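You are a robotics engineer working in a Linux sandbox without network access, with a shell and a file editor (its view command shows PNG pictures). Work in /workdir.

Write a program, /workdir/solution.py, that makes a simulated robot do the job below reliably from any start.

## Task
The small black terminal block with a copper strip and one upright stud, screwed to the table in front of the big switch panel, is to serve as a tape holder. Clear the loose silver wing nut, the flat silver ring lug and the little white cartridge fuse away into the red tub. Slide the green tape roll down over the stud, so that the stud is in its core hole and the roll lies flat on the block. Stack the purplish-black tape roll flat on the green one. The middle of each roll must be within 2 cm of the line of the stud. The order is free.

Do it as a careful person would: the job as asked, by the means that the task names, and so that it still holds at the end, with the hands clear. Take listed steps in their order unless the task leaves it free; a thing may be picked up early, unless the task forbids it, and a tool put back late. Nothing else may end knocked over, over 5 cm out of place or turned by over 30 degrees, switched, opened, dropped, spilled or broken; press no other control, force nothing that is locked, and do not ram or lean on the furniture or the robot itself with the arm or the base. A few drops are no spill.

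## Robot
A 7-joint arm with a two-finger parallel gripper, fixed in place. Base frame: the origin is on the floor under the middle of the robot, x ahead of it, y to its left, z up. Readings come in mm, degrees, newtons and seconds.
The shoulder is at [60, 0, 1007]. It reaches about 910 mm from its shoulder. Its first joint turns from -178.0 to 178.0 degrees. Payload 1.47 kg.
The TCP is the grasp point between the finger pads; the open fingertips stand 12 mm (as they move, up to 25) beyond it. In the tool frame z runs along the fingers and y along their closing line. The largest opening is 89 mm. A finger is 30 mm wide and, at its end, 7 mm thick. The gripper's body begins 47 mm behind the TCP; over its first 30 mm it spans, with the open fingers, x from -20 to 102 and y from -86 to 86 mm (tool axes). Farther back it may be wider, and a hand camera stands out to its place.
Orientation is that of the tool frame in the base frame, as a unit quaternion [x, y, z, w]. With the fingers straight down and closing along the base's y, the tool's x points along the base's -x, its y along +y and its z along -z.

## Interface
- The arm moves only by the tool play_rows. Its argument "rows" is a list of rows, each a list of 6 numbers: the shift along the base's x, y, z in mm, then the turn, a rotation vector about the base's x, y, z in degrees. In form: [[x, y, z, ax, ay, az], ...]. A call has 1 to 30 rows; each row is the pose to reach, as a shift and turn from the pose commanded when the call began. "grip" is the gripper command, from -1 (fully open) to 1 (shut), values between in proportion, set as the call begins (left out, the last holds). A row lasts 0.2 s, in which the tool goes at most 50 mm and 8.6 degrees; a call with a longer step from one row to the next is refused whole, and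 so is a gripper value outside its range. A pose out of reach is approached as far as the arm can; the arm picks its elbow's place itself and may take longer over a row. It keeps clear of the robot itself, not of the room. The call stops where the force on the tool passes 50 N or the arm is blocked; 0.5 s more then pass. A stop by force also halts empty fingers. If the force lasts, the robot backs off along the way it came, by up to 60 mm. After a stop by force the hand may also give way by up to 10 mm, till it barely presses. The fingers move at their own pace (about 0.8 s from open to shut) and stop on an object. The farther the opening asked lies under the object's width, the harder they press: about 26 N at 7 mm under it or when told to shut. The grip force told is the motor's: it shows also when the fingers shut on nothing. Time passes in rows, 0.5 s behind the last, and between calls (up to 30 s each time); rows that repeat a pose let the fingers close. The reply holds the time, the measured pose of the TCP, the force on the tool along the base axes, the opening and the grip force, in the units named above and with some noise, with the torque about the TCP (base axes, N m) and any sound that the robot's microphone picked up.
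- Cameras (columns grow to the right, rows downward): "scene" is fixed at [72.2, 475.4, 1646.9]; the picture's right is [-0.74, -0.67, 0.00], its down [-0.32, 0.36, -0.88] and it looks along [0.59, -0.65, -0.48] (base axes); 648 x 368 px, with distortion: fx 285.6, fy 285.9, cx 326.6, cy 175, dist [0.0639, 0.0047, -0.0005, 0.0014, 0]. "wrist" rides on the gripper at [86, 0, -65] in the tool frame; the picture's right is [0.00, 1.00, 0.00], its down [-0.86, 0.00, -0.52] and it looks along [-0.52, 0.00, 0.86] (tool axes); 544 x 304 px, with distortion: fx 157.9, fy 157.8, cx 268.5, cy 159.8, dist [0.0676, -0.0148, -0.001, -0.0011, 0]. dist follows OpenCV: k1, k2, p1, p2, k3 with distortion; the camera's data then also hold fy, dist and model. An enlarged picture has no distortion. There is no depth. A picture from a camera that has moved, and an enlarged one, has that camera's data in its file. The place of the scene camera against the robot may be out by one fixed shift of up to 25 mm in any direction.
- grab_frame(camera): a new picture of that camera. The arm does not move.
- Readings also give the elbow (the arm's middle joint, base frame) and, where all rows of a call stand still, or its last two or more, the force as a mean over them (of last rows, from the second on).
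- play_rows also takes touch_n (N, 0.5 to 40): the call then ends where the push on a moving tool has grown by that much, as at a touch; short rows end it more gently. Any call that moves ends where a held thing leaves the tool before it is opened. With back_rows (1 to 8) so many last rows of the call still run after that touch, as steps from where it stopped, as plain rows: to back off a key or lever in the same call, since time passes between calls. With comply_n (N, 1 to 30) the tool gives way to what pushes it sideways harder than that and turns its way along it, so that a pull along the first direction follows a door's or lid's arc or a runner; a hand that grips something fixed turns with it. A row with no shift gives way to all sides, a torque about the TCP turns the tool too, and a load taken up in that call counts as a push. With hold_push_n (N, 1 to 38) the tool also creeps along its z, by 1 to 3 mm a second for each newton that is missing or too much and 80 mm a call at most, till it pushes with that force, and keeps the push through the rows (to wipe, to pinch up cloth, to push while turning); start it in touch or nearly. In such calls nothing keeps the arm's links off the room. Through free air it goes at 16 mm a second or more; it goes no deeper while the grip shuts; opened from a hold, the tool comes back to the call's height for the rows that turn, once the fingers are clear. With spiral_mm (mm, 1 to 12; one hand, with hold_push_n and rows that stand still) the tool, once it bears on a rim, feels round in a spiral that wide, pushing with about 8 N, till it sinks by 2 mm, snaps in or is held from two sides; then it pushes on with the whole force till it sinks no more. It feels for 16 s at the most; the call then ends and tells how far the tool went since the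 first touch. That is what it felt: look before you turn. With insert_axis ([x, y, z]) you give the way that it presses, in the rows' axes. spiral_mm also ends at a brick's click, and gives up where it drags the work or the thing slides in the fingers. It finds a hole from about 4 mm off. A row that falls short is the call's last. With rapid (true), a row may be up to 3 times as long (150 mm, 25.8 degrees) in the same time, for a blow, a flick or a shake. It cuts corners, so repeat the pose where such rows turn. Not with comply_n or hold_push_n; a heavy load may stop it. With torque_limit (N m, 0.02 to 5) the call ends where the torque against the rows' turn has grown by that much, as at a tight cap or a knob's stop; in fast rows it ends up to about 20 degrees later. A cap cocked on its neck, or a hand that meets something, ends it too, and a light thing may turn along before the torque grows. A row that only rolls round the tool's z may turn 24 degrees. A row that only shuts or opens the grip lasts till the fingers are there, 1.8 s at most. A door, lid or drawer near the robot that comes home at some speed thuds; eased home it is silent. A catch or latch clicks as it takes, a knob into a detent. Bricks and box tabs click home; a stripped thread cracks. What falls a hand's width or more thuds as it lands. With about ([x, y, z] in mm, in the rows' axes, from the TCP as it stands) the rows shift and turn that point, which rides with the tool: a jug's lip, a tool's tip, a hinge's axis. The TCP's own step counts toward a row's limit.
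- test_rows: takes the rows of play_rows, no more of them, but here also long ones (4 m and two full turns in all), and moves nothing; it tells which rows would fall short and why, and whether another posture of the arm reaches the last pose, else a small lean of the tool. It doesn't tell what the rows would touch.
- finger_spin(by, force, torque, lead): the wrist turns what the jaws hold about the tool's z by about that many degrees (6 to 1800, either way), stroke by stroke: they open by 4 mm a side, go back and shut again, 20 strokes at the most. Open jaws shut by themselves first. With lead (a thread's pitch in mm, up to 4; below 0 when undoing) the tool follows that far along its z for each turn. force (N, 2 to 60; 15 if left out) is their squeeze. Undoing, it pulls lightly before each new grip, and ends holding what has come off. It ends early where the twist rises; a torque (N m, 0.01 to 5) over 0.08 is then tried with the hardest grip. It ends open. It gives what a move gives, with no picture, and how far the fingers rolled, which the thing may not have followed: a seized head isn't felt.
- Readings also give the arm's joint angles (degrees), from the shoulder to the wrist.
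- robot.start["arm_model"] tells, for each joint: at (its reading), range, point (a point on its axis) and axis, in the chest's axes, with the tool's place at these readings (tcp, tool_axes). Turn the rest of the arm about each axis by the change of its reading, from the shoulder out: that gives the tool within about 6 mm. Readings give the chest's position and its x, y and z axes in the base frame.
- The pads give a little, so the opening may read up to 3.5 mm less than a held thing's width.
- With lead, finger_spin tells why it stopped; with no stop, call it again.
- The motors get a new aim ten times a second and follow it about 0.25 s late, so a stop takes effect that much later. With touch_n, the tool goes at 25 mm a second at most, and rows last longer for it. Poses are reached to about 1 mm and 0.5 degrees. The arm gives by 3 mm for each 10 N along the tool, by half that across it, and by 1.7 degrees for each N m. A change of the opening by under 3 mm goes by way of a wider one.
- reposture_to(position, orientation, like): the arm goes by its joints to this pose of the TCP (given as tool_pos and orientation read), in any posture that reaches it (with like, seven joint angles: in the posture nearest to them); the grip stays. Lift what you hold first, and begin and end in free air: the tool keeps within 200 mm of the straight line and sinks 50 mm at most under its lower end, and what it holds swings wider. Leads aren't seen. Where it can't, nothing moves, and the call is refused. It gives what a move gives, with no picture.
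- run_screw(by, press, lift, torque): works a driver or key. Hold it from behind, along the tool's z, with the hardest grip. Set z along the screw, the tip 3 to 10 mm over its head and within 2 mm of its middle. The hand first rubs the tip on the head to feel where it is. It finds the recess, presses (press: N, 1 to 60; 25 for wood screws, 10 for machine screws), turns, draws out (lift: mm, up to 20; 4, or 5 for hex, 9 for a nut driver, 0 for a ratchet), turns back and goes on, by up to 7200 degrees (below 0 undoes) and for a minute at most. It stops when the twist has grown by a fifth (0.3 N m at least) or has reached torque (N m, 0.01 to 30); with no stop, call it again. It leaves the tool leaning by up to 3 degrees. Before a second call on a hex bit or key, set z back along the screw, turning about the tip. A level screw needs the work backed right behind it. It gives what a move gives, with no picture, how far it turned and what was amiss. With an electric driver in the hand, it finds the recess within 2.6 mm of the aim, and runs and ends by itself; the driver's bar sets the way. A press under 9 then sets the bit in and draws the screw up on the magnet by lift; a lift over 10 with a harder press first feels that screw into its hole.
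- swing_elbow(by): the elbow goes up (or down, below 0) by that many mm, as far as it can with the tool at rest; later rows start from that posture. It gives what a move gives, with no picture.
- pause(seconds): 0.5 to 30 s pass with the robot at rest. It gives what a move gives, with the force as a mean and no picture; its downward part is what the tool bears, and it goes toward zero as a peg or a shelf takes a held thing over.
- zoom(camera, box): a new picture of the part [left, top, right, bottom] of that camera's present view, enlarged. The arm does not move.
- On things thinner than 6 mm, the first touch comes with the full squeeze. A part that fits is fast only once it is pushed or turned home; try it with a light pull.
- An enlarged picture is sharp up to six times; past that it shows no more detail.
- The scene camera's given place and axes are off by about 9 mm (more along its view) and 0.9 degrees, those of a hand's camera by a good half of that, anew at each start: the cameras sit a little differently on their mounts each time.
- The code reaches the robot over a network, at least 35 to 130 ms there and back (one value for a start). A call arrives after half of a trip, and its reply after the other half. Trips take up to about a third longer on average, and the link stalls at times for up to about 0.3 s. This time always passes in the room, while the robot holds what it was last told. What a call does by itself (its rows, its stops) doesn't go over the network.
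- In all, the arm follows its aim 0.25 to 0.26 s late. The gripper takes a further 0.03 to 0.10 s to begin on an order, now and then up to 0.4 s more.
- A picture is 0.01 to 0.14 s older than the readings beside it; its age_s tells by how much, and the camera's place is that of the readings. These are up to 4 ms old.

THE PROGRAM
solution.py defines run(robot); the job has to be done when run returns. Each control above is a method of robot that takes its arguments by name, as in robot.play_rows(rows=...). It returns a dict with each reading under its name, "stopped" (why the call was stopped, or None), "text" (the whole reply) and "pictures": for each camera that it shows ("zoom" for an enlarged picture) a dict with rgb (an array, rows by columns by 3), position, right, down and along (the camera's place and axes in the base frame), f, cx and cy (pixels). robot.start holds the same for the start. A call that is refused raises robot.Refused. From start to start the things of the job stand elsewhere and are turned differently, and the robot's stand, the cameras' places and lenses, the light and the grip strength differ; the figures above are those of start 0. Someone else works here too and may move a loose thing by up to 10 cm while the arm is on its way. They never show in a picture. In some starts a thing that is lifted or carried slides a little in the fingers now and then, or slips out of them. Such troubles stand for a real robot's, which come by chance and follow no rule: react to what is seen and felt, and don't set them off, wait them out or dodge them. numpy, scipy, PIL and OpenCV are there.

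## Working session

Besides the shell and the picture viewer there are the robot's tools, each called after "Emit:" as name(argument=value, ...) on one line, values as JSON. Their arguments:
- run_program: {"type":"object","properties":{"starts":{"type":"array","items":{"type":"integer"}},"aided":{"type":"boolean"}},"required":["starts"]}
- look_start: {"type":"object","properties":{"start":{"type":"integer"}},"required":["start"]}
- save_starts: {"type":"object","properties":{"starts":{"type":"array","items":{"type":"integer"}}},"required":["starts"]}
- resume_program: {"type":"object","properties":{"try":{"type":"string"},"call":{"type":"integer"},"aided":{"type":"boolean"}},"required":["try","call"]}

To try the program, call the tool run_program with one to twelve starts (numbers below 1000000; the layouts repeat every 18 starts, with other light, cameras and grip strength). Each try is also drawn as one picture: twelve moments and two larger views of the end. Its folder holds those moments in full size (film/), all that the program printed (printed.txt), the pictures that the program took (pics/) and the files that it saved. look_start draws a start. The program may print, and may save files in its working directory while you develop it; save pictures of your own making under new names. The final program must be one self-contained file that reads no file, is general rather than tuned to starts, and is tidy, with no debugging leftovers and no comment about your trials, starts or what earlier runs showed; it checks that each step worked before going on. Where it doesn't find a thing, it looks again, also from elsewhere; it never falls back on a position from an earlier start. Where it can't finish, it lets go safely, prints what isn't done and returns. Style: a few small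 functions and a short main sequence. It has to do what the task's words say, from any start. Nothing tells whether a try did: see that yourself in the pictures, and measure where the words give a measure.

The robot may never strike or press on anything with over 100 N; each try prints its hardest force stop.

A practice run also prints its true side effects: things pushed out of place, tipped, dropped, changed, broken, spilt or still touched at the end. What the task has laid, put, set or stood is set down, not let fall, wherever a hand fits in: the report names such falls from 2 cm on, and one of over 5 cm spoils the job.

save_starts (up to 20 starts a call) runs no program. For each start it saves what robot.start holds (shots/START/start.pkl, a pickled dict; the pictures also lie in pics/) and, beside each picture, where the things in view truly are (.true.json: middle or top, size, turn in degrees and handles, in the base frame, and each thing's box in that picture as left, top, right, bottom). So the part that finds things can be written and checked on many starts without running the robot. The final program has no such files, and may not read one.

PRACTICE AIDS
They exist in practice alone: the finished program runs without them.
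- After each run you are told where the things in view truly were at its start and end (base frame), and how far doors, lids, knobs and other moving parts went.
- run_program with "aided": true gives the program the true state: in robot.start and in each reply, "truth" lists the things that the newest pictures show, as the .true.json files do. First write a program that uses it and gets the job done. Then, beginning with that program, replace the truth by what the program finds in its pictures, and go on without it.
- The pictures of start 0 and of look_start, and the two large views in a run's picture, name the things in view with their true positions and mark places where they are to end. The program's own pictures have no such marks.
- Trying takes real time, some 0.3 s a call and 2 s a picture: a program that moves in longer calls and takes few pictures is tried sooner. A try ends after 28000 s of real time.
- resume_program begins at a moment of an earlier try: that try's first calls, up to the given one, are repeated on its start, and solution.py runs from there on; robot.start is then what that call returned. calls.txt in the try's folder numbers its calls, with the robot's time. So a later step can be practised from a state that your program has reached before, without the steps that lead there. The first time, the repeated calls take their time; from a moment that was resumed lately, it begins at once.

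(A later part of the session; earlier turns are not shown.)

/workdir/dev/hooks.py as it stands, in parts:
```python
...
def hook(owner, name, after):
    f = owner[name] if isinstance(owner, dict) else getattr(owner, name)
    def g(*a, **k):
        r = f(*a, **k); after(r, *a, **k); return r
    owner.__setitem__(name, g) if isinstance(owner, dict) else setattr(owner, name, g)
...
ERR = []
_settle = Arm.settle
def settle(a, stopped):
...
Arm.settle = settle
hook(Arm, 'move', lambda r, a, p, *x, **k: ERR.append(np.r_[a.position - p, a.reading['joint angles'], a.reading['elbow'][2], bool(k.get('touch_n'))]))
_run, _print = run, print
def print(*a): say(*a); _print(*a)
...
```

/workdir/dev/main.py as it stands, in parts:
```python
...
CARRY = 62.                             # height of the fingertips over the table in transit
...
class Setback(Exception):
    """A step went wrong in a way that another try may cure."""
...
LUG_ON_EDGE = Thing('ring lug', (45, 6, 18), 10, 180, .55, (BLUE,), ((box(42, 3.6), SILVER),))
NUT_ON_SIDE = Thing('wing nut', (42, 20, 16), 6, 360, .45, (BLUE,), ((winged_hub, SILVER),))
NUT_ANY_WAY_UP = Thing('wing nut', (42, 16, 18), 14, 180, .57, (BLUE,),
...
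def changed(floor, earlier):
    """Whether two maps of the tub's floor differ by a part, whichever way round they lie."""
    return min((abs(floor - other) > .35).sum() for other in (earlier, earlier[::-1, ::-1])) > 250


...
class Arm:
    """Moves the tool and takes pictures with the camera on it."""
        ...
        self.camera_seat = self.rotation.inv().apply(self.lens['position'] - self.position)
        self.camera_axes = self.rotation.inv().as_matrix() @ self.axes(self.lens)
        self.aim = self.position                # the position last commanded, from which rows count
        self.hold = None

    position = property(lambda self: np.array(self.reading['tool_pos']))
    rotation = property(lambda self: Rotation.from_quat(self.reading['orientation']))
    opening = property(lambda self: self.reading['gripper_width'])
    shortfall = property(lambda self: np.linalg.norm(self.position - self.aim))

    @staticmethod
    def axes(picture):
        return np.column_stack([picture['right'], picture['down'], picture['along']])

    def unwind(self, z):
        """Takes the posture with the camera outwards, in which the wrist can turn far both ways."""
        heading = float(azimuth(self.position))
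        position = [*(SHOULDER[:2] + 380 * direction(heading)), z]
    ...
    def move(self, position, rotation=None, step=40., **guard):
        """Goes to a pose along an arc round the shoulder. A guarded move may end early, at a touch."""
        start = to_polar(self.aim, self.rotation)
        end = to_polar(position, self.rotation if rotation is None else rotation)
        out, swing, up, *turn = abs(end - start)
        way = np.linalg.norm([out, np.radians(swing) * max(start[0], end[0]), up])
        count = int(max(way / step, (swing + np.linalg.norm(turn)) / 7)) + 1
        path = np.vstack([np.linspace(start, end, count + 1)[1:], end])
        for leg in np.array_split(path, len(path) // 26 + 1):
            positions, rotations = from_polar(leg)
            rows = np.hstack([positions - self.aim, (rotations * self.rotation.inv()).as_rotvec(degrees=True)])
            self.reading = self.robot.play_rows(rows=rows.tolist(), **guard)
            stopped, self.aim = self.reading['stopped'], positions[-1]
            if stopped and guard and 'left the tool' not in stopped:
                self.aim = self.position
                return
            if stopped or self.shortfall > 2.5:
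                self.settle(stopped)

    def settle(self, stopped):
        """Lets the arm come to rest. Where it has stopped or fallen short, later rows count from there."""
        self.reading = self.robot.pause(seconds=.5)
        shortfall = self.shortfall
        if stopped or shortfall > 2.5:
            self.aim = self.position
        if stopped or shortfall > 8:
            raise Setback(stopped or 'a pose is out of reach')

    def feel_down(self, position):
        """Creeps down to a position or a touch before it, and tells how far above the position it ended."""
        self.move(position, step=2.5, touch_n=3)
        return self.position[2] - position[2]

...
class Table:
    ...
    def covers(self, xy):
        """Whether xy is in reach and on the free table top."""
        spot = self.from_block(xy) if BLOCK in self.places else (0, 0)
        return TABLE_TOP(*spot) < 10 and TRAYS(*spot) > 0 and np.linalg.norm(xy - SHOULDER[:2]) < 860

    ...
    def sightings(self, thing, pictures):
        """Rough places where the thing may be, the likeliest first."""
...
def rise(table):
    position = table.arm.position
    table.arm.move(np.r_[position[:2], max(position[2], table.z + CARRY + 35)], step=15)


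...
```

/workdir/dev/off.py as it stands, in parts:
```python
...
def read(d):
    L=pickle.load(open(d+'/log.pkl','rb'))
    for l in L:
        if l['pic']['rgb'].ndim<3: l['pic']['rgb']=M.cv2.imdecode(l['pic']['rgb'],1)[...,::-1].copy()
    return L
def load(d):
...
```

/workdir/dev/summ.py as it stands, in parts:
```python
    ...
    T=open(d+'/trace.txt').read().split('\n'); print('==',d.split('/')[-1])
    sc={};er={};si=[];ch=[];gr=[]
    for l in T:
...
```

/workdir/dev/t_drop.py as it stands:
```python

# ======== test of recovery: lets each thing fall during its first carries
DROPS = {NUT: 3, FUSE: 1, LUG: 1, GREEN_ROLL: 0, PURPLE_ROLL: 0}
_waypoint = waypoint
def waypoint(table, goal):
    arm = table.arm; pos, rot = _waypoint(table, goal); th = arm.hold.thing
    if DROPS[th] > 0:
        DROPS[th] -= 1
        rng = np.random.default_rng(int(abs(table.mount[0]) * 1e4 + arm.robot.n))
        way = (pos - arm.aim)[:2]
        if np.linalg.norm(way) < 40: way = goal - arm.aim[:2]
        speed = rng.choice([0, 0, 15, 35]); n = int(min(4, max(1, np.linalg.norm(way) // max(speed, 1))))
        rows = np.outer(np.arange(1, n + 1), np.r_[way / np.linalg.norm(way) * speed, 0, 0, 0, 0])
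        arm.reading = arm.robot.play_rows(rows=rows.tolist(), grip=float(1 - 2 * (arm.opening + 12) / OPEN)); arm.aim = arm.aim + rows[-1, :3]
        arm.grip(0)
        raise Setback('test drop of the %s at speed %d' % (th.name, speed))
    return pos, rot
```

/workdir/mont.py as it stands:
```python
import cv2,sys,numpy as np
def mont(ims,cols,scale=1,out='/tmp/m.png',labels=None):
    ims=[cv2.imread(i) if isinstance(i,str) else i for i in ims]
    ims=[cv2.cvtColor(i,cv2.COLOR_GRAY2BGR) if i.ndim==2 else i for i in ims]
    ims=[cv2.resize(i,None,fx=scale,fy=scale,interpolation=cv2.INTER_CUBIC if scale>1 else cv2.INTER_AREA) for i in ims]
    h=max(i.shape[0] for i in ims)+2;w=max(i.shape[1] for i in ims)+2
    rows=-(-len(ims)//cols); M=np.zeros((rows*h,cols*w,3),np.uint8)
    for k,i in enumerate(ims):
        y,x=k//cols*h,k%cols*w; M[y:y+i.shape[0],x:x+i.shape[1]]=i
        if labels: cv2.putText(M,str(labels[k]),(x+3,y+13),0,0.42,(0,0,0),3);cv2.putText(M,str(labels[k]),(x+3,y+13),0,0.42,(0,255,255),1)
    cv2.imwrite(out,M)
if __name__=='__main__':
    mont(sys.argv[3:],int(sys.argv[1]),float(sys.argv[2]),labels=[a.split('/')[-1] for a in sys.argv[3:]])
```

Emit:
run_program(starts=[54,55,59,45], aided=true)

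```text
start 54: the program ran to its end; ended at 47 s after 39 calls; force stops 0; side effects: none; picture: runs/030_start54/film.png
truly, at the start (base frame, mm): wing nut middle [495.0, -14.0, 949.0], turned 114.0 degrees; dead cell tub middle [483.0, -314.0, 962.0], turned 42.0 degrees; ring lug middle [581.0, -188.0, 943.0], turned 60.0 degrees; cartridge fuse middle [667.0, -39.0, 943.0], turned -35.0 degrees; insulating tape middle [585.0, -24.0, 949.0], turned -33.0 degrees; terminal post middle [740.0, 0.0, 953.0], turned -90.0 degrees; tape roll middle [475.0, -141.0, 950.0], turned -77.0 degrees
truly, at the end (base frame, mm): wing nut middle [495.0, -14.0, 949.0], turned 114.0 degrees; dead cell tub middle [483.0, -314.0, 962.0], turned 42.0 degrees; ring lug middle [581.0, -188.0, 943.0], turned 60.0 degrees; insulating tape middle [585.0, -24.0, 949.0], turned -33.0 degrees; terminal post middle [740.0, 0.0, 953.0], turned -90.0 degrees; tape roll middle [475.0, -141.0, 950.0], turned -77.0 degrees
truly, parts that move: main switch turns from 0 (shut) to 90 (open) degrees: 0 at the start, 0 to 0 on the way, 0 at the end; nav lamp switch turns from -15 (shut) to 15 (open) degrees: -15 at the start, -15 to -15 on the way, -15 at the end; blower switch turns from -15 (shut) to 15 (open) degrees: -15 at the start, -15 to -15 on the way, -15 at the end; test key slides from 0 (shut) to 3 (open) mm: -0 at the start, -0 to -0 on the way, -0 at the end
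Traceback (most recent call last):
  File "solution.py", line 803, in run
    try: _run(Spy(robot))
         ~~~~^^^^^^^^^^^^
  File "solution.py", line 728, in run
    if persist(table, explore):
       ~~~~~~~^^^^^^^^^^^^^^^^
  File "solution.py", line 717, in persist
    if attempt(table, step, *arguments):
       ~~~~~~~^^^^^^^^^^^^^^^^^^^^^^^^^
  File "solution.py", line 707, in attempt
    step(table, *arguments)
    ~~~~^^^^^^^^^^^^^^^^^^^
  File "solution.py", line 759, in g
    r = f(*a, **k); after(r, *a, **k); return r
  File "solution.py", line 592, in explore
    table.places[BLOCK] = table.sightings(BLOCK, pictures)[0]
                          ~~~~~~~~~~~~~~~^^^^^^^^^^^^^^^^^
  File "solution.py", line 759, in g
    r = f(*a, **k); after(r, *a, **k); return r
  File "solution.py", line 397, in sightings
    return sorted((self.rate(thing, place) for place in found), key=lambda place: -place.score)
  File "solution.py", line 397, in <genexpr>
    return sorted((self.rate(thing, place) for place in found), key=lambda place: -place.score)
                   ~~~~~~~~~^^^^^^^^^^^^^^
  File "solution.py", line 385, in rate
    if TUB in within or not self.covers(place.xy) or fallen and self.clearance(place.xy, thing) < 9:
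                            ~~~~~~~~~~~^^^^^^^^^^
  File "solution.py", line 342, in covers
    return TABLE_TOP(*spot) < 10 and TRAYS(*spot) > 0 and np.linalg.norm(xy - SHOULDER[:2]) < 860
           ~~~~~~~~~^^^^^^^
  File "solution.py", line 42, in <lambda>
    return lambda x, y: box(right - left, back - front, at=(left + right) / 2)(x, y - (front + back) / 2)
                        ~~~~~~~~~~~~~~~~~~~~~~~~~~~~~~~~~~~~~~~~~~~~~~~~~~~~~~^^^^^^^^^^^^^^^^^^^^^^^^^^^
  File "solution.py", line 33, in distance
    return np.hypot(a.clip(0), b.clip(0)) + np.maximum(a, b).clip(None, 0) - corner
                    ^^^^^^
AttributeError: 'float' object has no attribute 'clip'

start 55: the program ran to its end; ended at 51 s after 42 calls; force stops 0; side effects: none; picture: runs/030_start55/film.png
truly, at the start (base frame, mm): wing nut middle [513.0, -12.0, 949.0], turned -8.0 degrees; dead cell tub middle [441.0, -275.0, 962.0], turned 160.0 degrees; ring lug middle [616.0, -80.0, 943.0], turned 134.0 degrees; cartridge fuse middle [756.0, -32.0, 943.0], turned 153.0 degrees; insulating tape middle [578.0, 32.0, 949.0], turned 90.0 degrees; terminal post middle [740.0, 50.0, 953.0], turned -90.0 degrees; tape roll middle [455.0, -165.0, 950.0], turned 166.0 degrees
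truly, at the end (base frame, mm): wing nut middle [513.0, -12.0, 949.0], turned -8.0 degrees; dead cell tub middle [441.0, -275.0, 962.0], turned 160.0 degrees; ring lug middle [616.0, -80.0, 943.0], turned 134.0 degrees; cartridge fuse middle [756.0, -32.0, 943.0], turned 153.0 degrees; insulating tape middle [578.0, 32.0, 949.0], turned 90.0 degrees; terminal post middle [740.0, 50.0, 953.0], turned -90.0 degrees; tape roll middle [455.0, -165.0, 950.0], turned 166.0 degrees
truly, parts that move: test key slides from 0 (shut) to 3 (open) mm: -0 at the start, -0 to -0 on the way, -0 at the end; minus contact slides from 0 (shut) to 4 (open) mm: -0 at the start, -0 to -0 on the way, -0 at the end; nav lamp switch turns from -15 (shut) to 15 (open) degrees: -15 at the start, -15 to -15 on the way, -15 at the end; main switch turns from 0 (shut) to 90 (open) degrees: 0 at the start, 0 to 0 on the way, 0 at the end
Traceback (most recent call last):
  File "solution.py", line 803, in run
    try: _run(Spy(robot))
         ~~~~^^^^^^^^^^^^
  File "solution.py", line 728, in run
    if persist(table, explore):
       ~~~~~~~^^^^^^^^^^^^^^^^
  File "solution.py", line 717, in persist
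    if attempt(table, step, *arguments):
       ~~~~~~~^^^^^^^^^^^^^^^^^^^^^^^^^
  File "solution.py", line 707, in attempt
    step(table, *arguments)
    ~~~~^^^^^^^^^^^^^^^^^^^
  File "solution.py", line 759, in g
    r = f(*a, **k); after(r, *a, **k); return r
  File "solution.py", line 592, in explore
    table.places[BLOCK] = table.sightings(BLOCK, pictures)[0]
                          ~~~~~~~~~~~~~~~^^^^^^^^^^^^^^^^^
  File "solution.py", line 759, in g
    r = f(*a, **k); after(r, *a, **k); return r
  File "solution.py", line 397, in sightings
    return sorted((self.rate(thing, place) for place in found), key=lambda place: -place.score)
  File "solution.py", line 397, in <genexpr>
    return sorted((self.rate(thing, place) for place in found), key=lambda place: -place.score)
                   ~~~~~~~~~^^^^^^^^^^^^^^
  File "solution.py", line 385, in rate
    if TUB in within or not self.covers(place.xy) or fallen and self.clearance(place.xy, thing) < 9:
                            ~~~~~~~~~~~^^^^^^^^^^
  File "solution.py", line 342, in covers
    return TABLE_TOP(*spot) < 10 and TRAYS(*spot) > 0 and np.linalg.norm(xy - SHOULDER[:2]) < 860
           ~~~~~~~~~^^^^^^^
  File "solution.py", line 42, in <lambda>
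    return lambda x, y: box(right - left, back - front, at=(left + right) / 2)(x, y - (front + back) / 2)
                        ~~~~~~~~~~~~~~~~~~~~~~~~~~~~~~~~~~~~~~~~~~~~~~~~~~~~~~^^^^^^^^^^^^^^^^^^^^^^^^^^^
  File "solution.py", line 33, in distance
    return np.hypot(a.clip(0), b.clip(0)) + np.maximum(a, b).clip(None, 0) - corner
                    ^^^^^^
AttributeError: 'float' object has no attribute 'clip'

start 59: the program ran to its end; ended at 58 s after 47 calls; force stops 0; side effects: none; picture: runs/030_start59/film.png
truly, at the start (base frame, mm): wing nut middle [514.0, -412.0, 949.0], turned 157.0 degrees; dead cell tub middle [409.0, -270.0, 962.0], turned -179.0 degrees; ring lug middle [480.0, -197.0, 943.0], turned 138.0 degrees; cartridge fuse middle [650.0, -91.0, 943.0], turned -84.0 degrees; insulating tape middle [544.0, -16.0, 949.0], turned -157.0 degrees; terminal post middle [690.0, 0.0, 953.0], turned -90.0 degrees; tape roll middle [411.0, 19.0, 950.0], turned -53.0 degrees
truly, at the end (base frame, mm): wing nut middle [514.0, -412.0, 949.0], turned 157.0 degrees; dead cell tub middle [409.0, -270.0, 962.0], turned -179.0 degrees; ring lug middle [480.0, -197.0, 943.0], turned 138.0 degrees; cartridge fuse middle [650.0, -91.0, 943.0], turned -84.0 degrees; insulating tape middle [544.0, -16.0, 949.0], turned -157.0 degrees; terminal post middle [690.0, 0.0, 953.0], turned -90.0 degrees; tape roll middle [411.0, 19.0, 950.0], turned -53.0 degrees
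truly, parts that move: test key slides from 0 (shut) to 3 (open) mm: -0 at the start, -0 to -0 on the way, -0 at the end; blower switch turns from -15 (shut) to 15 (open) degrees: -15 at the start, -15 to -15 on the way, -15 at the end; nav lamp switch turns from -15 (shut) to 15 (open) degrees: -15 at the start, -15 to -15 on the way, -15 at the end; minus contact slides from 0 (shut) to 4 (open) mm: -0 at the start, -0 to -0 on the way, -0 at the end; main switch turns from 0 (shut) to 90 (open) degrees: 0 at the start, 0 to 0 on the way, 0 at the end; top tool cabinet drawer slides from 0 (shut) to 375 (open) mm: 0 at the start, 0 to 0 on the way, 0 at the end
Traceback (most recent call last):
  File "solution.py", line 803, in run
    try: _run(Spy(robot))
         ~~~~^^^^^^^^^^^^
  File "solution.py", line 728, in run
    if persist(table, explore):
       ~~~~~~~^^^^^^^^^^^^^^^^
  File "solution.py", line 717, in persist
    if attempt(table, step, *arguments):
       ~~~~~~~^^^^^^^^^^^^^^^^^^^^^^^^^
  File "solution.py", line 707, in attempt
    step(table, *arguments)
    ~~~~^^^^^^^^^^^^^^^^^^^
  File "solution.py", line 759, in g
    r = f(*a, **k); after(r, *a, **k); return r
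  File "solution.py", line 592, in explore
    table.places[BLOCK] = table.sightings(BLOCK, pictures)[0]
                          ~~~~~~~~~~~~~~~^^^^^^^^^^^^^^^^^
  File "solution.py", line 759, in g
    r = f(*a, **k); after(r, *a, **k); return r
  File "solution.py", line 397, in sightings
    return sorted((self.rate(thing, place) for place in found), key=lambda place: -place.score)
  File "solution.py", line 397, in <genexpr>
    return sorted((self.rate(thing, place) for place in found), key=lambda place: -place.score)
                   ~~~~~~~~~^^^^^^^^^^^^^^
  File "solution.py", line 385, in rate
    if TUB in within or not self.covers(place.xy) or fallen and self.clearance(place.xy, thing) < 9:
                            ~~~~~~~~~~~^^^^^^^^^^
  File "solution.py", line 342, in covers
    return TABLE_TOP(*spot) < 10 and TRAYS(*spot) > 0 and np.linalg.norm(xy - SHOULDER[:2]) < 860
           ~~~~~~~~~^^^^^^^
  File "solution.py", line 42, in <lambda>
    return lambda x, y: box(right - left, back - front, at=(left + right) / 2)(x, y - (front + back) / 2)
                        ~~~~~~~~~~~~~~~~~~~~~~~~~~~~~~~~~~~~~~~~~~~~~~~~~~~~~~^^^^^^^^^^^^^^^^^^^^^^^^^^^
  File "solution.py", line 33, in distance
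    return np.hypot(a.clip(0), b.clip(0)) + np.maximum(a, b).clip(None, 0) - corner
                    ^^^^^^
AttributeError: 'float' object has no attribute 'clip'

start 45: the program ran to its end; ended at 47 s after 40 calls; force stops 0; side effects: none; picture: runs/030_start45/film.png
truly, at the start (base frame, mm): wing nut middle [511.0, -200.0, 949.0], turned -149.0 degrees; dead cell tub middle [535.0, -495.0, 962.0], turned -160.0 degrees; ring lug middle [437.0, -245.0, 943.0], turned 175.0 degrees; cartridge fuse middle [655.0, -89.0, 943.0], turned -154.0 degrees; insulating tape middle [607.0, 38.0, 949.0], turned -23.0 degrees; terminal post middle [740.0, 50.0, 953.0], turned -90.0 degrees; tape roll middle [531.0, -105.0, 950.0], turned 88.0 degrees
truly, at the end (base frame, mm): wing nut middle [511.0, -200.0, 949.0], turned -149.0 degrees; dead cell tub middle [535.0, -495.0, 962.0], turned -160.0 degrees; ring lug middle [437.0, -245.0, 943.0], turned 175.0 degrees; cartridge fuse middle [655.0, -89.0, 943.0], turned -154.0 degrees; insulating tape middle [607.0, 38.0, 949.0], turned -23.0 degrees; terminal post middle [740.0, 50.0, 953.0], turned -90.0 degrees; tape roll middle [531.0, -105.0, 950.0], turned 88.0 degrees
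truly, parts that move: nav lamp switch turns from -15 (shut) to 15 (open) degrees: -15 at the start, -15 to -15 on the way, -15 at the end; main switch turns from 0 (shut) to 90 (open) degrees: 0 at the start, 0 to 0 on the way, 0 at the end; blower switch turns from -15 (shut) to 15 (open) degrees: -15 at the start, -15 to -15 on the way, -15 at the end; test key slides from 0 (shut) to 3 (open) mm: -0 at the start, -0 to -0 on the way, -0 at the end; minus contact slides from 0 (shut) to 4 (open) mm: -0 at the start, -0 to -0 on the way, -0 at the end
Traceback (most recent call last):
  File "solution.py", line 803, in run
    try: _run(Spy(robot))
         ~~~~^^^^^^^^^^^^
  File "solution.py", line 728, in run
    if persist(table, explore):
       ~~~~~~~^^^^^^^^^^^^^^^^
  File "solution.py", line 717, in persist
    if attempt(table, step, *arguments):
       ~~~~~~~^^^^^^^^^^^^^^^^^^^^^^^^^
  File "solution.py", line 707, in attempt
    step(table, *arguments)
    ~~~~^^^^^^^^^^^^^^^^^^^
  File "solution.py", line 759, in g
    r = f(*a, **k); after(r, *a, **k); return r
  File "solution.py", line 592, in explore
    table.places[BLOCK] = table.sightings(BLOCK, pictures)[0]
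                          ~~~~~~~~~~~~~~~^^^^^^^^^^^^^^^^^
  File "solution.py", line 759, in g
    r = f(*a, **k); after(r, *a, **k); return r
  File "solution.py", line 397, in sightings
    return sorted((self.rate(thing, place) for place in found), key=lambda place: -place.score)
  File "solution.py", line 397, in <genexpr>
    return sorted((self.rate(thing, place) for place in found), key=lambda place: -place.score)
                   ~~~~~~~~~^^^^^^^^^^^^^^
  File "solution.py", line 385, in rate
    if TUB in within or not self.covers(place.xy) or fallen and self.clearance(place.xy, thing) < 9:
                            ~~~~~~~~~~~^^^^^^^^^^
  File "solution.py", line 342, in covers
    return TABLE_TOP(*spot) < 10 and TRAYS(*spot) > 0 and np.linalg.norm(xy - SHOULDER[:2]) < 860
           ~~~~~~~~~^^^^^^^
  File "solution.py", line 42, in <lambda>
    return lambda x, y: box(right - left, back - front, at=(left + right) / 2)(x, y - (front + back) / 2)
                        ~~~~~~~~~~~~~~~~~~~~~~~~~~~~~~~~~~~~~~~~~~~~~~~~~~~~~~^^^^^^^^^^^^^^^^^^^^^^^^^^^
  File "solution.py", line 33, in distance
    return np.hypot(a.clip(0), b.clip(0)) + np.maximum(a, b).clip(None, 0) - corner
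                    ^^^^^^
AttributeError: 'float' object has no attribute 'clip'
```

```bash
cd /workdir/dev; sed -i 's/if BLOCK in self.places else (0, 0)/if BLOCK in self.places else np.zeros(2)/; s/(42, 20, 16), 6, 360, .45,/(42, 20, 16), 6, 360, .48,/' main.py; python3 - <<'E'
from off import *
t,P,T,L=load('../runs/023_start53'); print(t.sightings(M.BLOCK,P[:3])[0][:3])
E
cat main.py hooks.py t_drop.py > ../solution.py
```

```text
(array([ 265.01, -186.51]), np.float64(46.0), np.float32(-0.22063065))
```

Emit:
run_program(starts=[54,55,59,45], aided=true)

```text
start 54: the program ran to its end; ended at 457 s after 298 calls; force stops 0; side effects: none; picture: runs/031_start54/film.png
truly, at the start (base frame, mm): wing nut middle [495.0, -14.0, 949.0], turned 114.0 degrees; dead cell tub middle [483.0, -314.0, 962.0], turned 42.0 degrees; ring lug middle [581.0, -188.0, 943.0], turned 60.0 degrees; cartridge fuse middle [667.0, -39.0, 943.0], turned -35.0 degrees; insulating tape middle [585.0, -24.0, 949.0], turned -33.0 degrees; terminal post middle [740.0, 0.0, 953.0], turned -90.0 degrees; tape roll middle [475.0, -141.0, 950.0], turned -77.0 degrees
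truly, at the end (base frame, mm): wing nut middle [537.0, -365.0, 952.0], turned 133.0 degrees; dead cell tub middle [554.0, -364.0, 962.0], turned 43.0 degrees; ring lug middle [547.0, -355.0, 947.0], turned -48.0 degrees; cartridge fuse middle [564.0, -348.0, 947.0], turned -47.0 degrees; insulating tape middle [742.0, 2.0, 964.0], turned -33.0 degrees; terminal post middle [740.0, 0.0, 953.0], turned -90.0 degrees; tape roll middle [740.0, 0.0, 984.0], turned -71.0 degrees; AA cell middle [717.0, -320.0, 951.0], turned -90.0 degrees; AA cell middle [740.0, -320.0, 951.0], turned -90.0 degrees; cell tray middle [740.0, -320.0, 951.0], turned -90.0 degrees; test key middle [718.0, -480.0, 968.0], slid to -0.0 (shut 0.0, open 3.0); AA cell middle [763.0, -320.0, 951.0], turned -90.0 degrees; machine screw middle [724.0, -196.0, 948.0], turned -92.0 degrees; machine screw middle [722.0, -154.0, 948.0], turned -102.0 degrees; screw tray middle [740.0, -180.0, 951.0], turned -90.0 degrees; cell tester middle [760.0, -460.0, 958.0], turned -90.0 degrees
truly, parts that move: main switch turns from 0 (shut) to 90 (open) degrees: 0 at the start, 0 to 0 on the way, 0 at the end; nav lamp switch turns from -15 (shut) to 15 (open) degrees: -15 at the start, -15 to -15 on the way, -15 at the end; blower switch turns from -15 (shut) to 15 (open) degrees: -15 at the start, -15 to -15 on the way, -15 at the end; test key slides from 0 (shut) to 3 (open) mm: -0 at the start, -0 to -0 on the way, -0 at the end
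Setback: test drop of the ring lug at speed 35
Setback: stopped in row 7: the held thing left the tool; the commanded pose is now the measured one
Setback: test drop of the fuse at speed 35
Setback: test drop of the wing nut at speed 0
Setback: test drop of the wing nut at speed 15
Setback: test drop of the wing nut at speed 15
Setback: stopped in row 8: the held thing left the tool; the commanded pose is now the measured one

start 55: the program ran to its end; ended at 434 s after 265 calls; force stops 0; side effects: none; picture: runs/031_start55/film.png
truly, at the start (base frame, mm): wing nut middle [513.0, -12.0, 949.0], turned -8.0 degrees; dead cell tub middle [441.0, -275.0, 962.0], turned 160.0 degrees; ring lug middle [616.0, -80.0, 943.0], turned 134.0 degrees; cartridge fuse middle [756.0, -32.0, 943.0], turned 153.0 degrees; insulating tape middle [578.0, 32.0, 949.0], turned 90.0 degrees; terminal post middle [740.0, 50.0, 953.0], turned -90.0 degrees; tape roll middle [455.0, -165.0, 950.0], turned 166.0 degrees
truly, at the end (base frame, mm): wing nut middle [454.0, -279.0, 950.0], turned 70.0 degrees; dead cell tub middle [441.0, -275.0, 962.0], turned 161.0 degrees; ring lug middle [437.0, -264.0, 947.0], turned -105.0 degrees; cartridge fuse middle [424.0, -272.0, 947.0], turned 67.0 degrees; insulating tape middle [740.0, 51.0, 964.0], turned 74.0 degrees; terminal post middle [740.0, 50.0, 953.0], turned -90.0 degrees; tape roll middle [741.0, 50.0, 984.0], turned -171.0 degrees; AA cell middle [717.0, -270.0, 951.0], turned -90.0 degrees; machine screw middle [725.0, -146.0, 948.0], turned -92.0 degrees; AA cell middle [740.0, -270.0, 951.0], turned -90.0 degrees; cell tray middle [740.0, -270.0, 951.0], turned -90.0 degrees; machine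 screw middle [722.0, -104.0, 948.0], turned -102.0 degrees; screw tray middle [740.0, -130.0, 951.0], turned -90.0 degrees; AA cell middle [763.0, -270.0, 951.0], turned -90.0 degrees; machine screw middle [757.0, -145.0, 948.0], turned -72.0 degrees
truly, parts that move: test key slides from 0 (shut) to 3 (open) mm: -0 at the start, -0 to -0 on the way, -0 at the end; minus contact slides from 0 (shut) to 4 (open) mm: -0 at the start, -0 to -0 on the way, -0 at the end; nav lamp switch turns from -15 (shut) to 15 (open) degrees: -15 at the start, -15 to -15 on the way, -15 at the end; main switch turns from 0 (shut) to 90 (open) degrees: 0 at the start, 0 to 0 on the way, 0 at the end; top tool cabinet drawer slides from 0 (shut) to 375 (open) mm: 0 at the start, 0 to 0 on the way, 0 at the end; float switch turns from 0 (shut) to 35 (open) degrees: -0 at the start, -0 to -0 on the way, -0 at the end
Setback: test drop of the ring lug at speed 0
Setback: test drop of the fuse at speed 0
Setback: test drop of the wing nut at speed 35
Setback: the fingers did not get hold of the wing nut
Setback: test drop of the wing nut at speed 0
Setback: test drop of the wing nut at speed 35

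start 59: the program ran to its end; ended at 433 s after 282 calls; force stops 0; side effects: none; picture: runs/031_start59/film.png
truly, at the start (base frame, mm): wing nut middle [514.0, -412.0, 949.0], turned 157.0 degrees; dead cell tub middle [409.0, -270.0, 962.0], turned -179.0 degrees; ring lug middle [480.0, -197.0, 943.0], turned 138.0 degrees; cartridge fuse middle [650.0, -91.0, 943.0], turned -84.0 degrees; insulating tape middle [544.0, -16.0, 949.0], turned -157.0 degrees; terminal post middle [690.0, 0.0, 953.0], turned -90.0 degrees; tape roll middle [411.0, 19.0, 950.0], turned -53.0 degrees
truly, at the end (base frame, mm): wing nut middle [418.0, -262.0, 955.0], turned 65.0 degrees; dead cell tub middle [408.0, -270.0, 962.0], turned -180.0 degrees; ring lug middle [409.0, -265.0, 947.0], turned -90.0 degrees; cartridge fuse middle [401.0, -268.0, 949.0], turned -105.0 degrees; insulating tape middle [689.0, 0.0, 964.0], turned -157.0 degrees; terminal post middle [690.0, 0.0, 953.0], turned -90.0 degrees; tape roll middle [692.0, 3.0, 984.0], turned -53.0 degrees; AA cell middle [667.0, -320.0, 951.0], turned -90.0 degrees; machine screw middle [675.0, -196.0, 948.0], turned -92.0 degrees; machine screw middle [672.0, -154.0, 948.0], turned -102.0 degrees; screw tray middle [690.0, -180.0, 951.0], turned -90.0 degrees; AA cell middle [690.0, -320.0, 951.0], turned -90.0 degrees; cell tray middle [690.0, -320.0, 951.0], turned -90.0 degrees; machine screw middle [708.0, -195.0, 948.0], turned -72.0 degrees; machine screw middle [705.0, -154.0, 948.0], turned -82.0 degrees; AA cell middle [713.0, -320.0, 951.0], turned -90.0 degrees
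truly, parts that move: test key slides from 0 (shut) to 3 (open) mm: -0 at the start, -0 to -0 on the way, -0 at the end; blower switch turns from -15 (shut) to 15 (open) degrees: -15 at the start, -15 to -15 on the way, -15 at the end; nav lamp switch turns from -15 (shut) to 15 (open) degrees: -15 at the start, -15 to -15 on the way, -15 at the end; minus contact slides from 0 (shut) to 4 (open) mm: -0 at the start, -0 to -0 on the way, -0 at the end; main switch turns from 0 (shut) to 90 (open) degrees: 0 at the start, 0 to 0 on the way, 0 at the end; top tool cabinet drawer slides from 0 (shut) to 375 (open) mm: 0 at the start, 0 to 0 on the way, 0 at the end; float switch turns from 0 (shut) to 35 (open) degrees: -0 at the start, -0 to -0 on the way, -0 at the end
Setback: test drop of the ring lug at speed 0
Setback: test drop of the fuse at speed 0
Setback: test drop of the wing nut at speed 15
Setback: test drop of the wing nut at speed 15
Setback: test drop of the wing nut at speed 0

start 45: the program ran to its end; ended at 468 s after 300 calls; force stops 0; side effects: none; picture: runs/031_start45/film.png
truly, at the start (base frame, mm): wing nut middle [511.0, -200.0, 949.0], turned -149.0 degrees; dead cell tub middle [535.0, -495.0, 962.0], turned -160.0 degrees; ring lug middle [437.0, -245.0, 943.0], turned 175.0 degrees; cartridge fuse middle [655.0, -89.0, 943.0], turned -154.0 degrees; insulating tape middle [607.0, 38.0, 949.0], turned -23.0 degrees; terminal post middle [740.0, 50.0, 953.0], turned -90.0 degrees; tape roll middle [531.0, -105.0, 950.0], turned 88.0 degrees
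truly, at the end (base frame, mm): wing nut middle [532.0, -490.0, 958.0], turned 110.0 degrees; dead cell tub middle [535.0, -495.0, 962.0], turned -160.0 degrees; ring lug middle [530.0, -484.0, 947.0], turned -71.0 degrees; cartridge fuse middle [550.0, -487.0, 947.0], turned 110.0 degrees; insulating tape middle [739.0, 49.0, 964.0], turned -12.0 degrees; terminal post middle [740.0, 50.0, 953.0], turned -90.0 degrees; tape roll middle [739.0, 51.0, 984.0], turned 103.0 degrees; test key middle [718.0, -430.0, 968.0], slid to -0.0 (shut 0.0, open 3.0); cell tester middle [760.0, -410.0, 958.0], turned -90.0 degrees; plus contact middle [795.0, -438.0, 969.0], slid to -0.0 (shut 0.0, open 0.0); AA cell middle [717.0, -270.0, 951.0], turned -90.0 degrees; battery cable stub middle [720.0, -630.0, 950.0], turned -82.0 degrees; minus contact middle [795.0, -382.0, 969.0], slid to -0.0 (shut 0.0, open 4.0); AA cell middle [740.0, -270.0, 951.0], turned -90.0 degrees; cell tray middle [740.0, -270.0, 951.0], turned -90.0 degrees; AA cell middle [763.0, -270.0, 951.0], turned -90.0 degrees
truly, parts that move: nav lamp switch turns from -15 (shut) to 15 (open) degrees: -15 at the start, -15 to -15 on the way, -15 at the end; main switch turns from 0 (shut) to 90 (open) degrees: 0 at the start, 0 to 0 on the way, 0 at the end; blower switch turns from -15 (shut) to 15 (open) degrees: -15 at the start, -15 to -15 on the way, -15 at the end; test key slides from 0 (shut) to 3 (open) mm: -0 at the start, -0 to -0 on the way, -0 at the end; minus contact slides from 0 (shut) to 4 (open) mm: -0 at the start, -0 to -0 on the way, -0 at the end; plus contact slides from 0 (shut) to 0 (open) mm: -0 at the start, -0 to -0 on the way, -0 at the end
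Setback: test drop of the ring lug at speed 35
Setback: stopped in row 7: the held thing left the tool; the commanded pose is now the measured one
Setback: the fingers did not get hold of the ring lug
Setback: test drop of the fuse at speed 35
Setback: test drop of the wing nut at speed 35
Setback: test drop of the wing nut at speed 15
Setback: test drop of the wing nut at speed 15
Setback: stopped in row 7: the held thing left the tool; the commanded pose is now the measured one
```

```bash
cd /workdir; grep -h "settle" runs/031*/trace.txt | awk '{printf "%s>%s ", $3,$5}'; echo; for s in 55 45; do grep -B5 "did not get hold" runs/031_start$s/trace.txt | cut -c1-150; done; grep -hE -A3 "SIDE|EDGE|ANY" runs/031*/trace.txt | grep -E "SIDE|EDGE|ANY|shut" | cut -c1-140 | sed 's/inspect//; s/\[[^]]*\] ->//' | head -30
```

```text
3.6>3.3 4.9>4.4 2.8>2.9 3.1>2.5 3.5>3.6 3.3>3.2 2.7>2.9 3.4>3.5 2.9>3.1 2.7>2.8 0.9>0.8 2.7>2.6 2.9>2.4 3.1>2.5 2.0>2.0 2.6>2.6 3.0>2.6 3.8>3.8 3.0>3.4 3.4>3.4 0.8>0.9 3.6>3.1 3.5>3.1 2.5>2.8 3.2>3.5 4.2>3.9 3.1>3.1 2.9>3.0 2.8>3.0 2.6>2.4 2.9>3.0 3.0>3.0 1.3>1.6 2.8>2.7 4.0>3.9 3.7>3.8 3.6>4.0 3.7>3.4 3.2>2.9 2.7>2.4 3.2>2.8 2.9>2.4 3.1>2.9 4.0>3.8 3.0>2.9 3.1>2.8 2.5>2.8 3.2>2.9 3.5>3.5 2.6>3.0 5.8>5.1 4.3>4.7 3.5>3.6 5.8>5.7 4.1>4.5 4.1>4.5 5.8>5.5 4.7>4.9 3.4>3.4 3.0>3.0 3.9>3.9 3.1>3.1 3.9>4.0 4.1>3.7 3.8>3.8 3.2>3.2 3.7>3.8 2.6>2.6 3.1>3.1 2.6>2.7 4.5>4.3 5.6>5.6 2.8>3.0 3.1>2.9 3.4>3.3 5.4>4.6 4.9>4.7 2.7>2.5 3.4>3.8 3.2>3.0 2.9>2.6 4.1>3.7 3.8>4.0 5.3>5.1 3.0>2.7 4.2>4.1 2.8>2.6 3.4>3.2 2.9>2.5 2.5>2.5 3.0>2.6 3.0>2.6 3.2>3.3 7.0>6.9 4.9>5.3 
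  sight 1 wing nut 0.66 [525.6 -15. ] err [ 0.6 -1. ] -10 z949.0 tilt0 next 0.43 [ 410.6 -244. ]
  [155 p37] inspect wing nut [525.6 -15. ] -> ('0.88', '[525.3 -13.4]', -10) err [0.3 0.6] -1 z949.0 tilt0 
  choose wing nut [549.9 -17.6 943.5] hpr [ -9.8  15.  180. ] az -2 cost 3.0 crowd 0.0
  [159] feel 5.5 [-0.1  0.4  5.5] w 13.5
  shut 0.0 22.3 [543.4 -16.1 968.2]
Setback: the fingers did not get hold of the wing nut
  changed 80
  [101 p27] inspect ring lug [ 468.9 -265.7] -> ('0.90', '[ 442.8 -259.4]', 0) err [-0.2 -0.4] -0 z943.0 tilt0 
  choose ring lug [ 471.8 -259.4  943.7] hpr [ -0.1  15.  180. ] az -32 cost 3.0 crowd 0.0
  [105] feel 5.3 [-0.3 -0.7  5.3] w 17.2
  shut 0.1 16.9 [ 464.9 -260.1  968.2]
Setback: the fingers did not get hold of the ring lug
  [197 p46]  wing nut  ('0.81', '[ 552.  -176.1]', 34) err [ 0.  -0.1] 1 z949.0 tilt180 ANY
  shut 2.6 19.1 [ 578.3 -157.6  968.1]
  [234 p53]  wing nut  ('0.73', '[580.6 -50.1]', 124) err [ 0.6 -0.1] 0 z949.0 tilt0 ANY
  shut 3.4 19.2 [598.4 -74.  968.1]
  [205 p49]  wing nut  ('0.88', '[ 531.6 -136.2]', 96) err [ 0.6 -0.2] -1 z949.0 tilt180 ANY
  shut 2.9 21.1 [ 534.6 -154.3  968.2]
  [79 p23]  ring lug  ('0.74', '[638.1 -58. ]', 32) err [0.1 2. ] -4 z947.0 tilt90 EDGE
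  shut 3.0 25.9 [636.2 -59.  970.3]
  [187 p43]  wing nut  ('0.64', '[527.6  20.7]', 230) err [-3.4  2.7] 0 z946.0 tilt124 SIDE
  shut 8.4 27.6 [527.2  21.3 974. ]
  [244 p52]  wing nut  ('0.64', '[529.3  24.1]', 315) err [-2.7 -2.9] -1 z946.0 tilt124 SIDE
  shut 7.9 28.2 [530.7  25.  973.9]
```

```bash
cd /workdir; for s in 55 45; do grep -A9 "did not get hold" runs/031_start$s/trace.txt | grep -E "wing nut|ring lug" | cut -c1-150; done
cd dev; python3 - <<'E'
s=open('main.py').read()
a="self.reading = self.robot.pause(seconds=.5)"
assert a in s
s=s.replace(a,"self.reading = self.robot.play_rows(rows=[[0] * 6] * 3)")
open('main.py','w').write(s)
E
cat main.py hooks.py > ../solution.py
```

```text
Setback: the fingers did not get hold of the wing nut
  [170 p40] inspect wing nut [525.3 -13.4] -> ('0.87', '[514.5  36.7]', 4) err [ 0.5 -0.3] -1 z949.0 tilt0 
  choose wing nut [489.5  34.7 943.5] hpr [  4.5 -15.  180. ] az 5 cost 3.0 crowd 0.0
Setback: test drop of the wing nut at speed 0
Setback: the fingers did not get hold of the ring lug
  [118 p30] inspect ring lug [ 442.8 -259.4] -> ('0.90', '[ 497.8 -283. ]', -11) err [-0.2 -0. ] -1 z943.0 tilt0 
  choose ring lug [ 526.3 -288.5  943.7] hpr [-10.9  15.  180. ] az -32 cost 3.0 crowd 0.0
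```

Emit:
run_program(starts=[60,70], aided=true)

```text
start 60: the program ran to its end; ended at 268 s after 157 calls; force stops 0; side effects: none; picture: runs/032_start60/film.png
truly, at the start (base frame, mm): wing nut middle [513.0, -413.0, 949.0], turned -27.0 degrees; dead cell tub middle [572.0, -268.0, 962.0], turned 176.0 degrees; ring lug middle [699.0, -92.0, 943.0], turned 143.0 degrees; cartridge fuse middle [852.0, -137.0, 943.0], turned 19.0 degrees; insulating tape middle [620.0, -80.0, 949.0], turned -90.0 degrees; terminal post middle [790.0, -50.0, 953.0], turned -90.0 degrees; tape roll middle [687.0, -267.0, 950.0], turned 81.0 degrees
truly, at the end (base frame, mm): wing nut middle [573.0, -262.0, 958.0], turned -94.0 degrees; dead cell tub middle [573.0, -268.0, 962.0], turned 176.0 degrees; ring lug middle [572.0, -271.0, 947.0], turned 86.0 degrees; cartridge fuse middle [589.0, -274.0, 947.0], turned -96.0 degrees; insulating tape middle [789.0, -51.0, 964.0], turned -84.0 degrees; terminal post middle [790.0, -50.0, 953.0], turned -90.0 degrees; tape roll middle [790.0, -50.0, 984.0], turned 100.0 degrees; machine screw middle [775.0, -246.0, 948.0], turned -92.0 degrees; machine screw middle [772.0, -204.0, 948.0], turned -102.0 degrees; screw tray middle [790.0, -230.0, 951.0], turned -90.0 degrees; AA cell middle [767.0, -370.0, 951.0], turned -90.0 degrees; machine screw middle [807.0, -245.0, 948.0], turned -72.0 degrees; machine screw middle [805.0, -204.0, 948.0], turned -82.0 degrees; AA cell middle [790.0, -370.0, 951.0], turned -90.0 degrees; cell tray middle [790.0, -370.0, 951.0], turned -90.0 degrees; AA cell middle [813.0, -370.0, 951.0], turned -90.0 degrees
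truly, parts that move: main switch turns from 0 (shut) to 90 (open) degrees: 0 at the start, 0 to 0 on the way, 0 at the end; nav lamp switch turns from -15 (shut) to 15 (open) degrees: -15 at the start, -15 to -15 on the way, -15 at the end; blower switch turns from -15 (shut) to 15 (open) degrees: -15 at the start, -15 to -15 on the way, -15 at the end

start 70: the program ran to its end; ended at 367 s after 226 calls; force stops 0; side effects: none; picture: runs/032_start70/film.png
truly, at the start (base frame, mm): wing nut middle [536.0, -101.0, 949.0], turned -104.0 degrees; dead cell tub middle [412.0, -423.0, 962.0], turned -167.0 degrees; ring lug middle [596.0, -366.0, 943.0], turned -95.0 degrees; cartridge fuse middle [732.0, -31.0, 943.0], turned -43.0 degrees; insulating tape middle [549.0, -13.0, 949.0], turned -4.0 degrees; terminal post middle [690.0, 0.0, 953.0], turned -90.0 degrees; tape roll middle [498.0, -225.0, 950.0], turned -128.0 degrees; AA cell middle [667.0, -320.0, 951.0], turned -90.0 degrees
truly, at the end (base frame, mm): wing nut middle [407.0, -411.0, 960.0], turned 108.0 degrees; dead cell tub middle [412.0, -423.0, 962.0], turned -167.0 degrees; ring lug middle [410.0, -427.0, 947.0], turned 105.0 degrees; cartridge fuse middle [416.0, -416.0, 949.0], turned -78.0 degrees; insulating tape middle [690.0, 0.0, 964.0], turned -3.0 degrees; terminal post middle [690.0, 0.0, 953.0], turned -90.0 degrees; tape roll middle [690.0, 0.0, 984.0], turned -108.0 degrees; test key middle [668.0, -480.0, 968.0], slid to -0.0 (shut 0.0, open 3.0); AA cell middle [667.0, -320.0, 951.0], turned -90.0 degrees; AA cell middle [690.0, -320.0, 951.0], turned -90.0 degrees; cell tray middle [690.0, -320.0, 951.0], turned -90.0 degrees; AA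 cell middle [713.0, -320.0, 951.0], turned -90.0 degrees; cell tester middle [710.0, -460.0, 958.0], turned -90.0 degrees; machine screw middle [675.0, -196.0, 948.0], turned -92.0 degrees; minus contact middle [745.0, -432.0, 969.0], slid to -0.0 (shut 0.0, open 4.0); machine screw middle [672.0, -154.0, 948.0], turned -102.0 degrees
truly, parts that move: top tool cabinet drawer slides from 0 (shut) to 375 (open) mm: 0 at the start, 0 to 0 on the way, 0 at the end; main switch turns from 0 (shut) to 90 (open) degrees: 0 at the start, 0 to 0 on the way, 0 at the end; nav lamp switch turns from -15 (shut) to 15 (open) degrees: -15 at the start, -15 to -15 on the way, -15 at the end; blower switch turns from -15 (shut) to 15 (open) degrees: -15 at the start, -15 to -15 on the way, -15 at the end; test key slides from 0 (shut) to 3 (open) mm: -0 at the start, -0 to -0 on the way, -0 at the end; minus contact slides from 0 (shut) to 4 (open) mm: -0 at the start, -0 to -0 on the way, -0 at the end; plus contact slides from 0 (shut) to 0 (open) mm: -0 at the start, -0 to -0 on the way, -0 at the end
Setback: stopped in row 7: the held thing left the tool; the commanded pose is now the measured one
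Setback: stopped in row 1: the held thing left the tool; the commanded pose is now the measured one
Setback: stopped in row 7: the held thing left the tool; the commanded pose is now the measured one
Setback: stopped in row 7: the held thing left the tool; the commanded pose is now the measured one
```

```bash
cd /workdir; grep -h "settle" runs/032*/trace.txt | awk '{printf "%s>%s ", $3,$5}'; echo; python3 dev/summ.py runs/032_start*
```

```text
2.8>2.8 2.8>3.0 2.7>2.4 3.0>2.2 3.5>3.4 4.4>4.2 2.7>2.4 3.0>2.8 4.0>4.2 3.4>3.1 4.2>3.9 3.9>4.0 3.2>3.0 2.7>2.7 3.0>2.9 2.9>3.1 2.6>2.4 98.3>98.1 2.7>2.4 3.5>3.3 2.5>2.8 1.3>1.2 2.6>2.6 3.2>3.2 1.3>1.5 
== 032_start60
   calib [-1.4 -0.5  1.6 -0.1 -0.   0. ] z 939.8 err [-0.  -0.1] 0 z953.0 tilt0
   move err rms [0.8 1.1 0.8] joints [ -55.2  -43.2  -59.8   52.5  -37.3   27.7  -93.5 1170.6] [  82.8   46.5   25.5  126.5   26.5   84.    96.2 1305.4]
   sight bloc .78/.46 tub .81/.31 gree .88/.21 purp .85/.37 lug .76/.45 fuse .72/.53 nut .73/.38
   close termin 0.78/2.3 tub 0.89/1.1 ring l 0.86/1.0 fuse 0.69/0.1 wing n 0.89/0.4 green  0.87/0.4 purple 0.66/0.9
   changed 0 2220 0 1049 0 438 | ring(-28,15,0) tub(-66,15,0) fuse(22,35,0) tub(-65,35,0) wing(15,15,0) tub(-64,15,0) gree(-2,20,0) purp(3,20,0)
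== 032_start70
   calib [-1.9 -1.6  8.1  0.   0.  -0.1] z 939.8 err [-0.3 -0.2] -0 z953.0 tilt0
   !! call 69 stopped in row 7: the held thing left the tool; the commanded pose is now the me [592.1, -389.3, 1027.1]
   Setback: stopped in row 7: the held thing left the tool; the commanded pose is now the measured one
   !! call 89 stopped in row 1: the held thing left the tool; the commanded pose is now the me [466.5, -414.7, 1029.0]
   Setback: stopped in row 1: the held thing left the tool; the commanded pose is now the measured one
   !! call 184 stopped in row 7: the held thing left the tool; the commanded pose is now the me [495.3, -222.0, 1028.3]
   Setback: stopped in row 7: the held thing left the tool; the commanded pose is now the measured one
   !! call 200 stopped in row 7: the held thing left the tool; the commanded pose is now the me [495.1, -222.9, 1026.9]
   Setback: stopped in row 7: the held thing left the tool; the commanded pose is now the measured one
   move err rms [1.  0.9 1.1] joints [ -86.8  -41.7  -64.4   56.   -18.5   31.4  -92.1 1198.2] [  87.5   41.    22.5  143.8   28.   106.9   96.  1305.9]
   sight bloc .79/.44 tub .67/.51 gree .92/.27 purp .82/.31 lug .76/.44 fuse .70/.44 nut .65/.51
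   close termin 0.78/1.9 tub 0.76/0.9 ring l 0.88/1.3 fuse 0.73/0.7 wing n 0.85/0.4 green  0.88/0.9 purple 0.71/0.9
   changed 0 0 0 2369 0 1391 0 1025 | ring(-59,15,0) ring(-73,15,0) ring(-89,15,0) tub(-26,15,0) fuse(-38,15,0) tub(-25,15,0) wing(83,-15,0) tub(-25,-15,0) gree(2,10,0) purp(-3,10,0) purp(-3,10,0) purp(-3,10,0)
```

```bash
cd /workdir/dev; python3 - <<'E'
s=open('main.py').read()
def rep(a,b):
    global s
    assert s.count(a)==1,(s.count(a),a)
    s=s.replace(a,b)
i=s.index("            stopped, self.aim = self.reading['stopped']"); j=s.index("    def feel_down")
s=s[:i]+'''            stopped, short = self.reading['stopped'], np.linalg.norm(self.position - positions[-1]) > 9
            slow = step < 20                    # only slow moves end just where they are commanded to
            self.aim = self.position if stopped or short or slow else positions[-1]
            if stopped and guard and 'left the tool' not in stopped:
                return
            if stopped or short:
                raise Setback(stopped or 'a pose is out of reach')

'''+s[j:]
rep("""    shortfall = property(lambda self: np.linalg.norm(self.position - self.aim))
""","")
rep("max(position[2], table.z + CARRY + 35)","max(position[2] + 15, table.z + CARRY + 35)")
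rep("earlier[::-1, ::-1])) > 250","earlier[::-1, ::-1])) > 170")
open('main.py','w').write(s)
h=open('hooks.py').read()
i=h.index("_settle = Arm.settle"); j=h.index("hook(Arm, 'move'")
open('hooks.py','w').write(h[:i]+h[j:])
E
cat main.py hooks.py > ../solution.py
cat > ../check.py <<'E'
E
rm ../check.py; sed -i 's/^        if l.startswith(.  tray.).*$/        m=re.search(r"feel \\S+ \\[ *(\\S+) +(\\S+) ",l)\n        if m: fe.append((float(m[1])**2+float(m[2])**2)**.5)/; s/sc={};er={};/fe=[0];sc={};er={};/; s/print(.   changed.,\*ch/print("   feel max %.1f"%max(fe),"changed",*ch/' summ.py; python3 summ.py ../runs/032_start60
```

```text
== 032_start60
   sight bloc .78/.46 tub .81/.31 gree .88/.21 purp .85/.37 lug .76/.45 fuse .72/.53 nut .73/.38
   close termin 0.78/2.3 tub 0.89/1.1 ring l 0.86/1.0 fuse 0.69/0.1 wing n 0.89/0.4 green  0.87/0.4 purple 0.66/0.9
   feel max 1.9 changed 0 2220 0 1049 0 438 | ring(-28,15,0) tub(-66,15,0) fuse(22,35,0) tub(-65,35,0) wing(15,15,0) tub(-64,15,0) gree(-2,20,0) purp(3,20,0)
```

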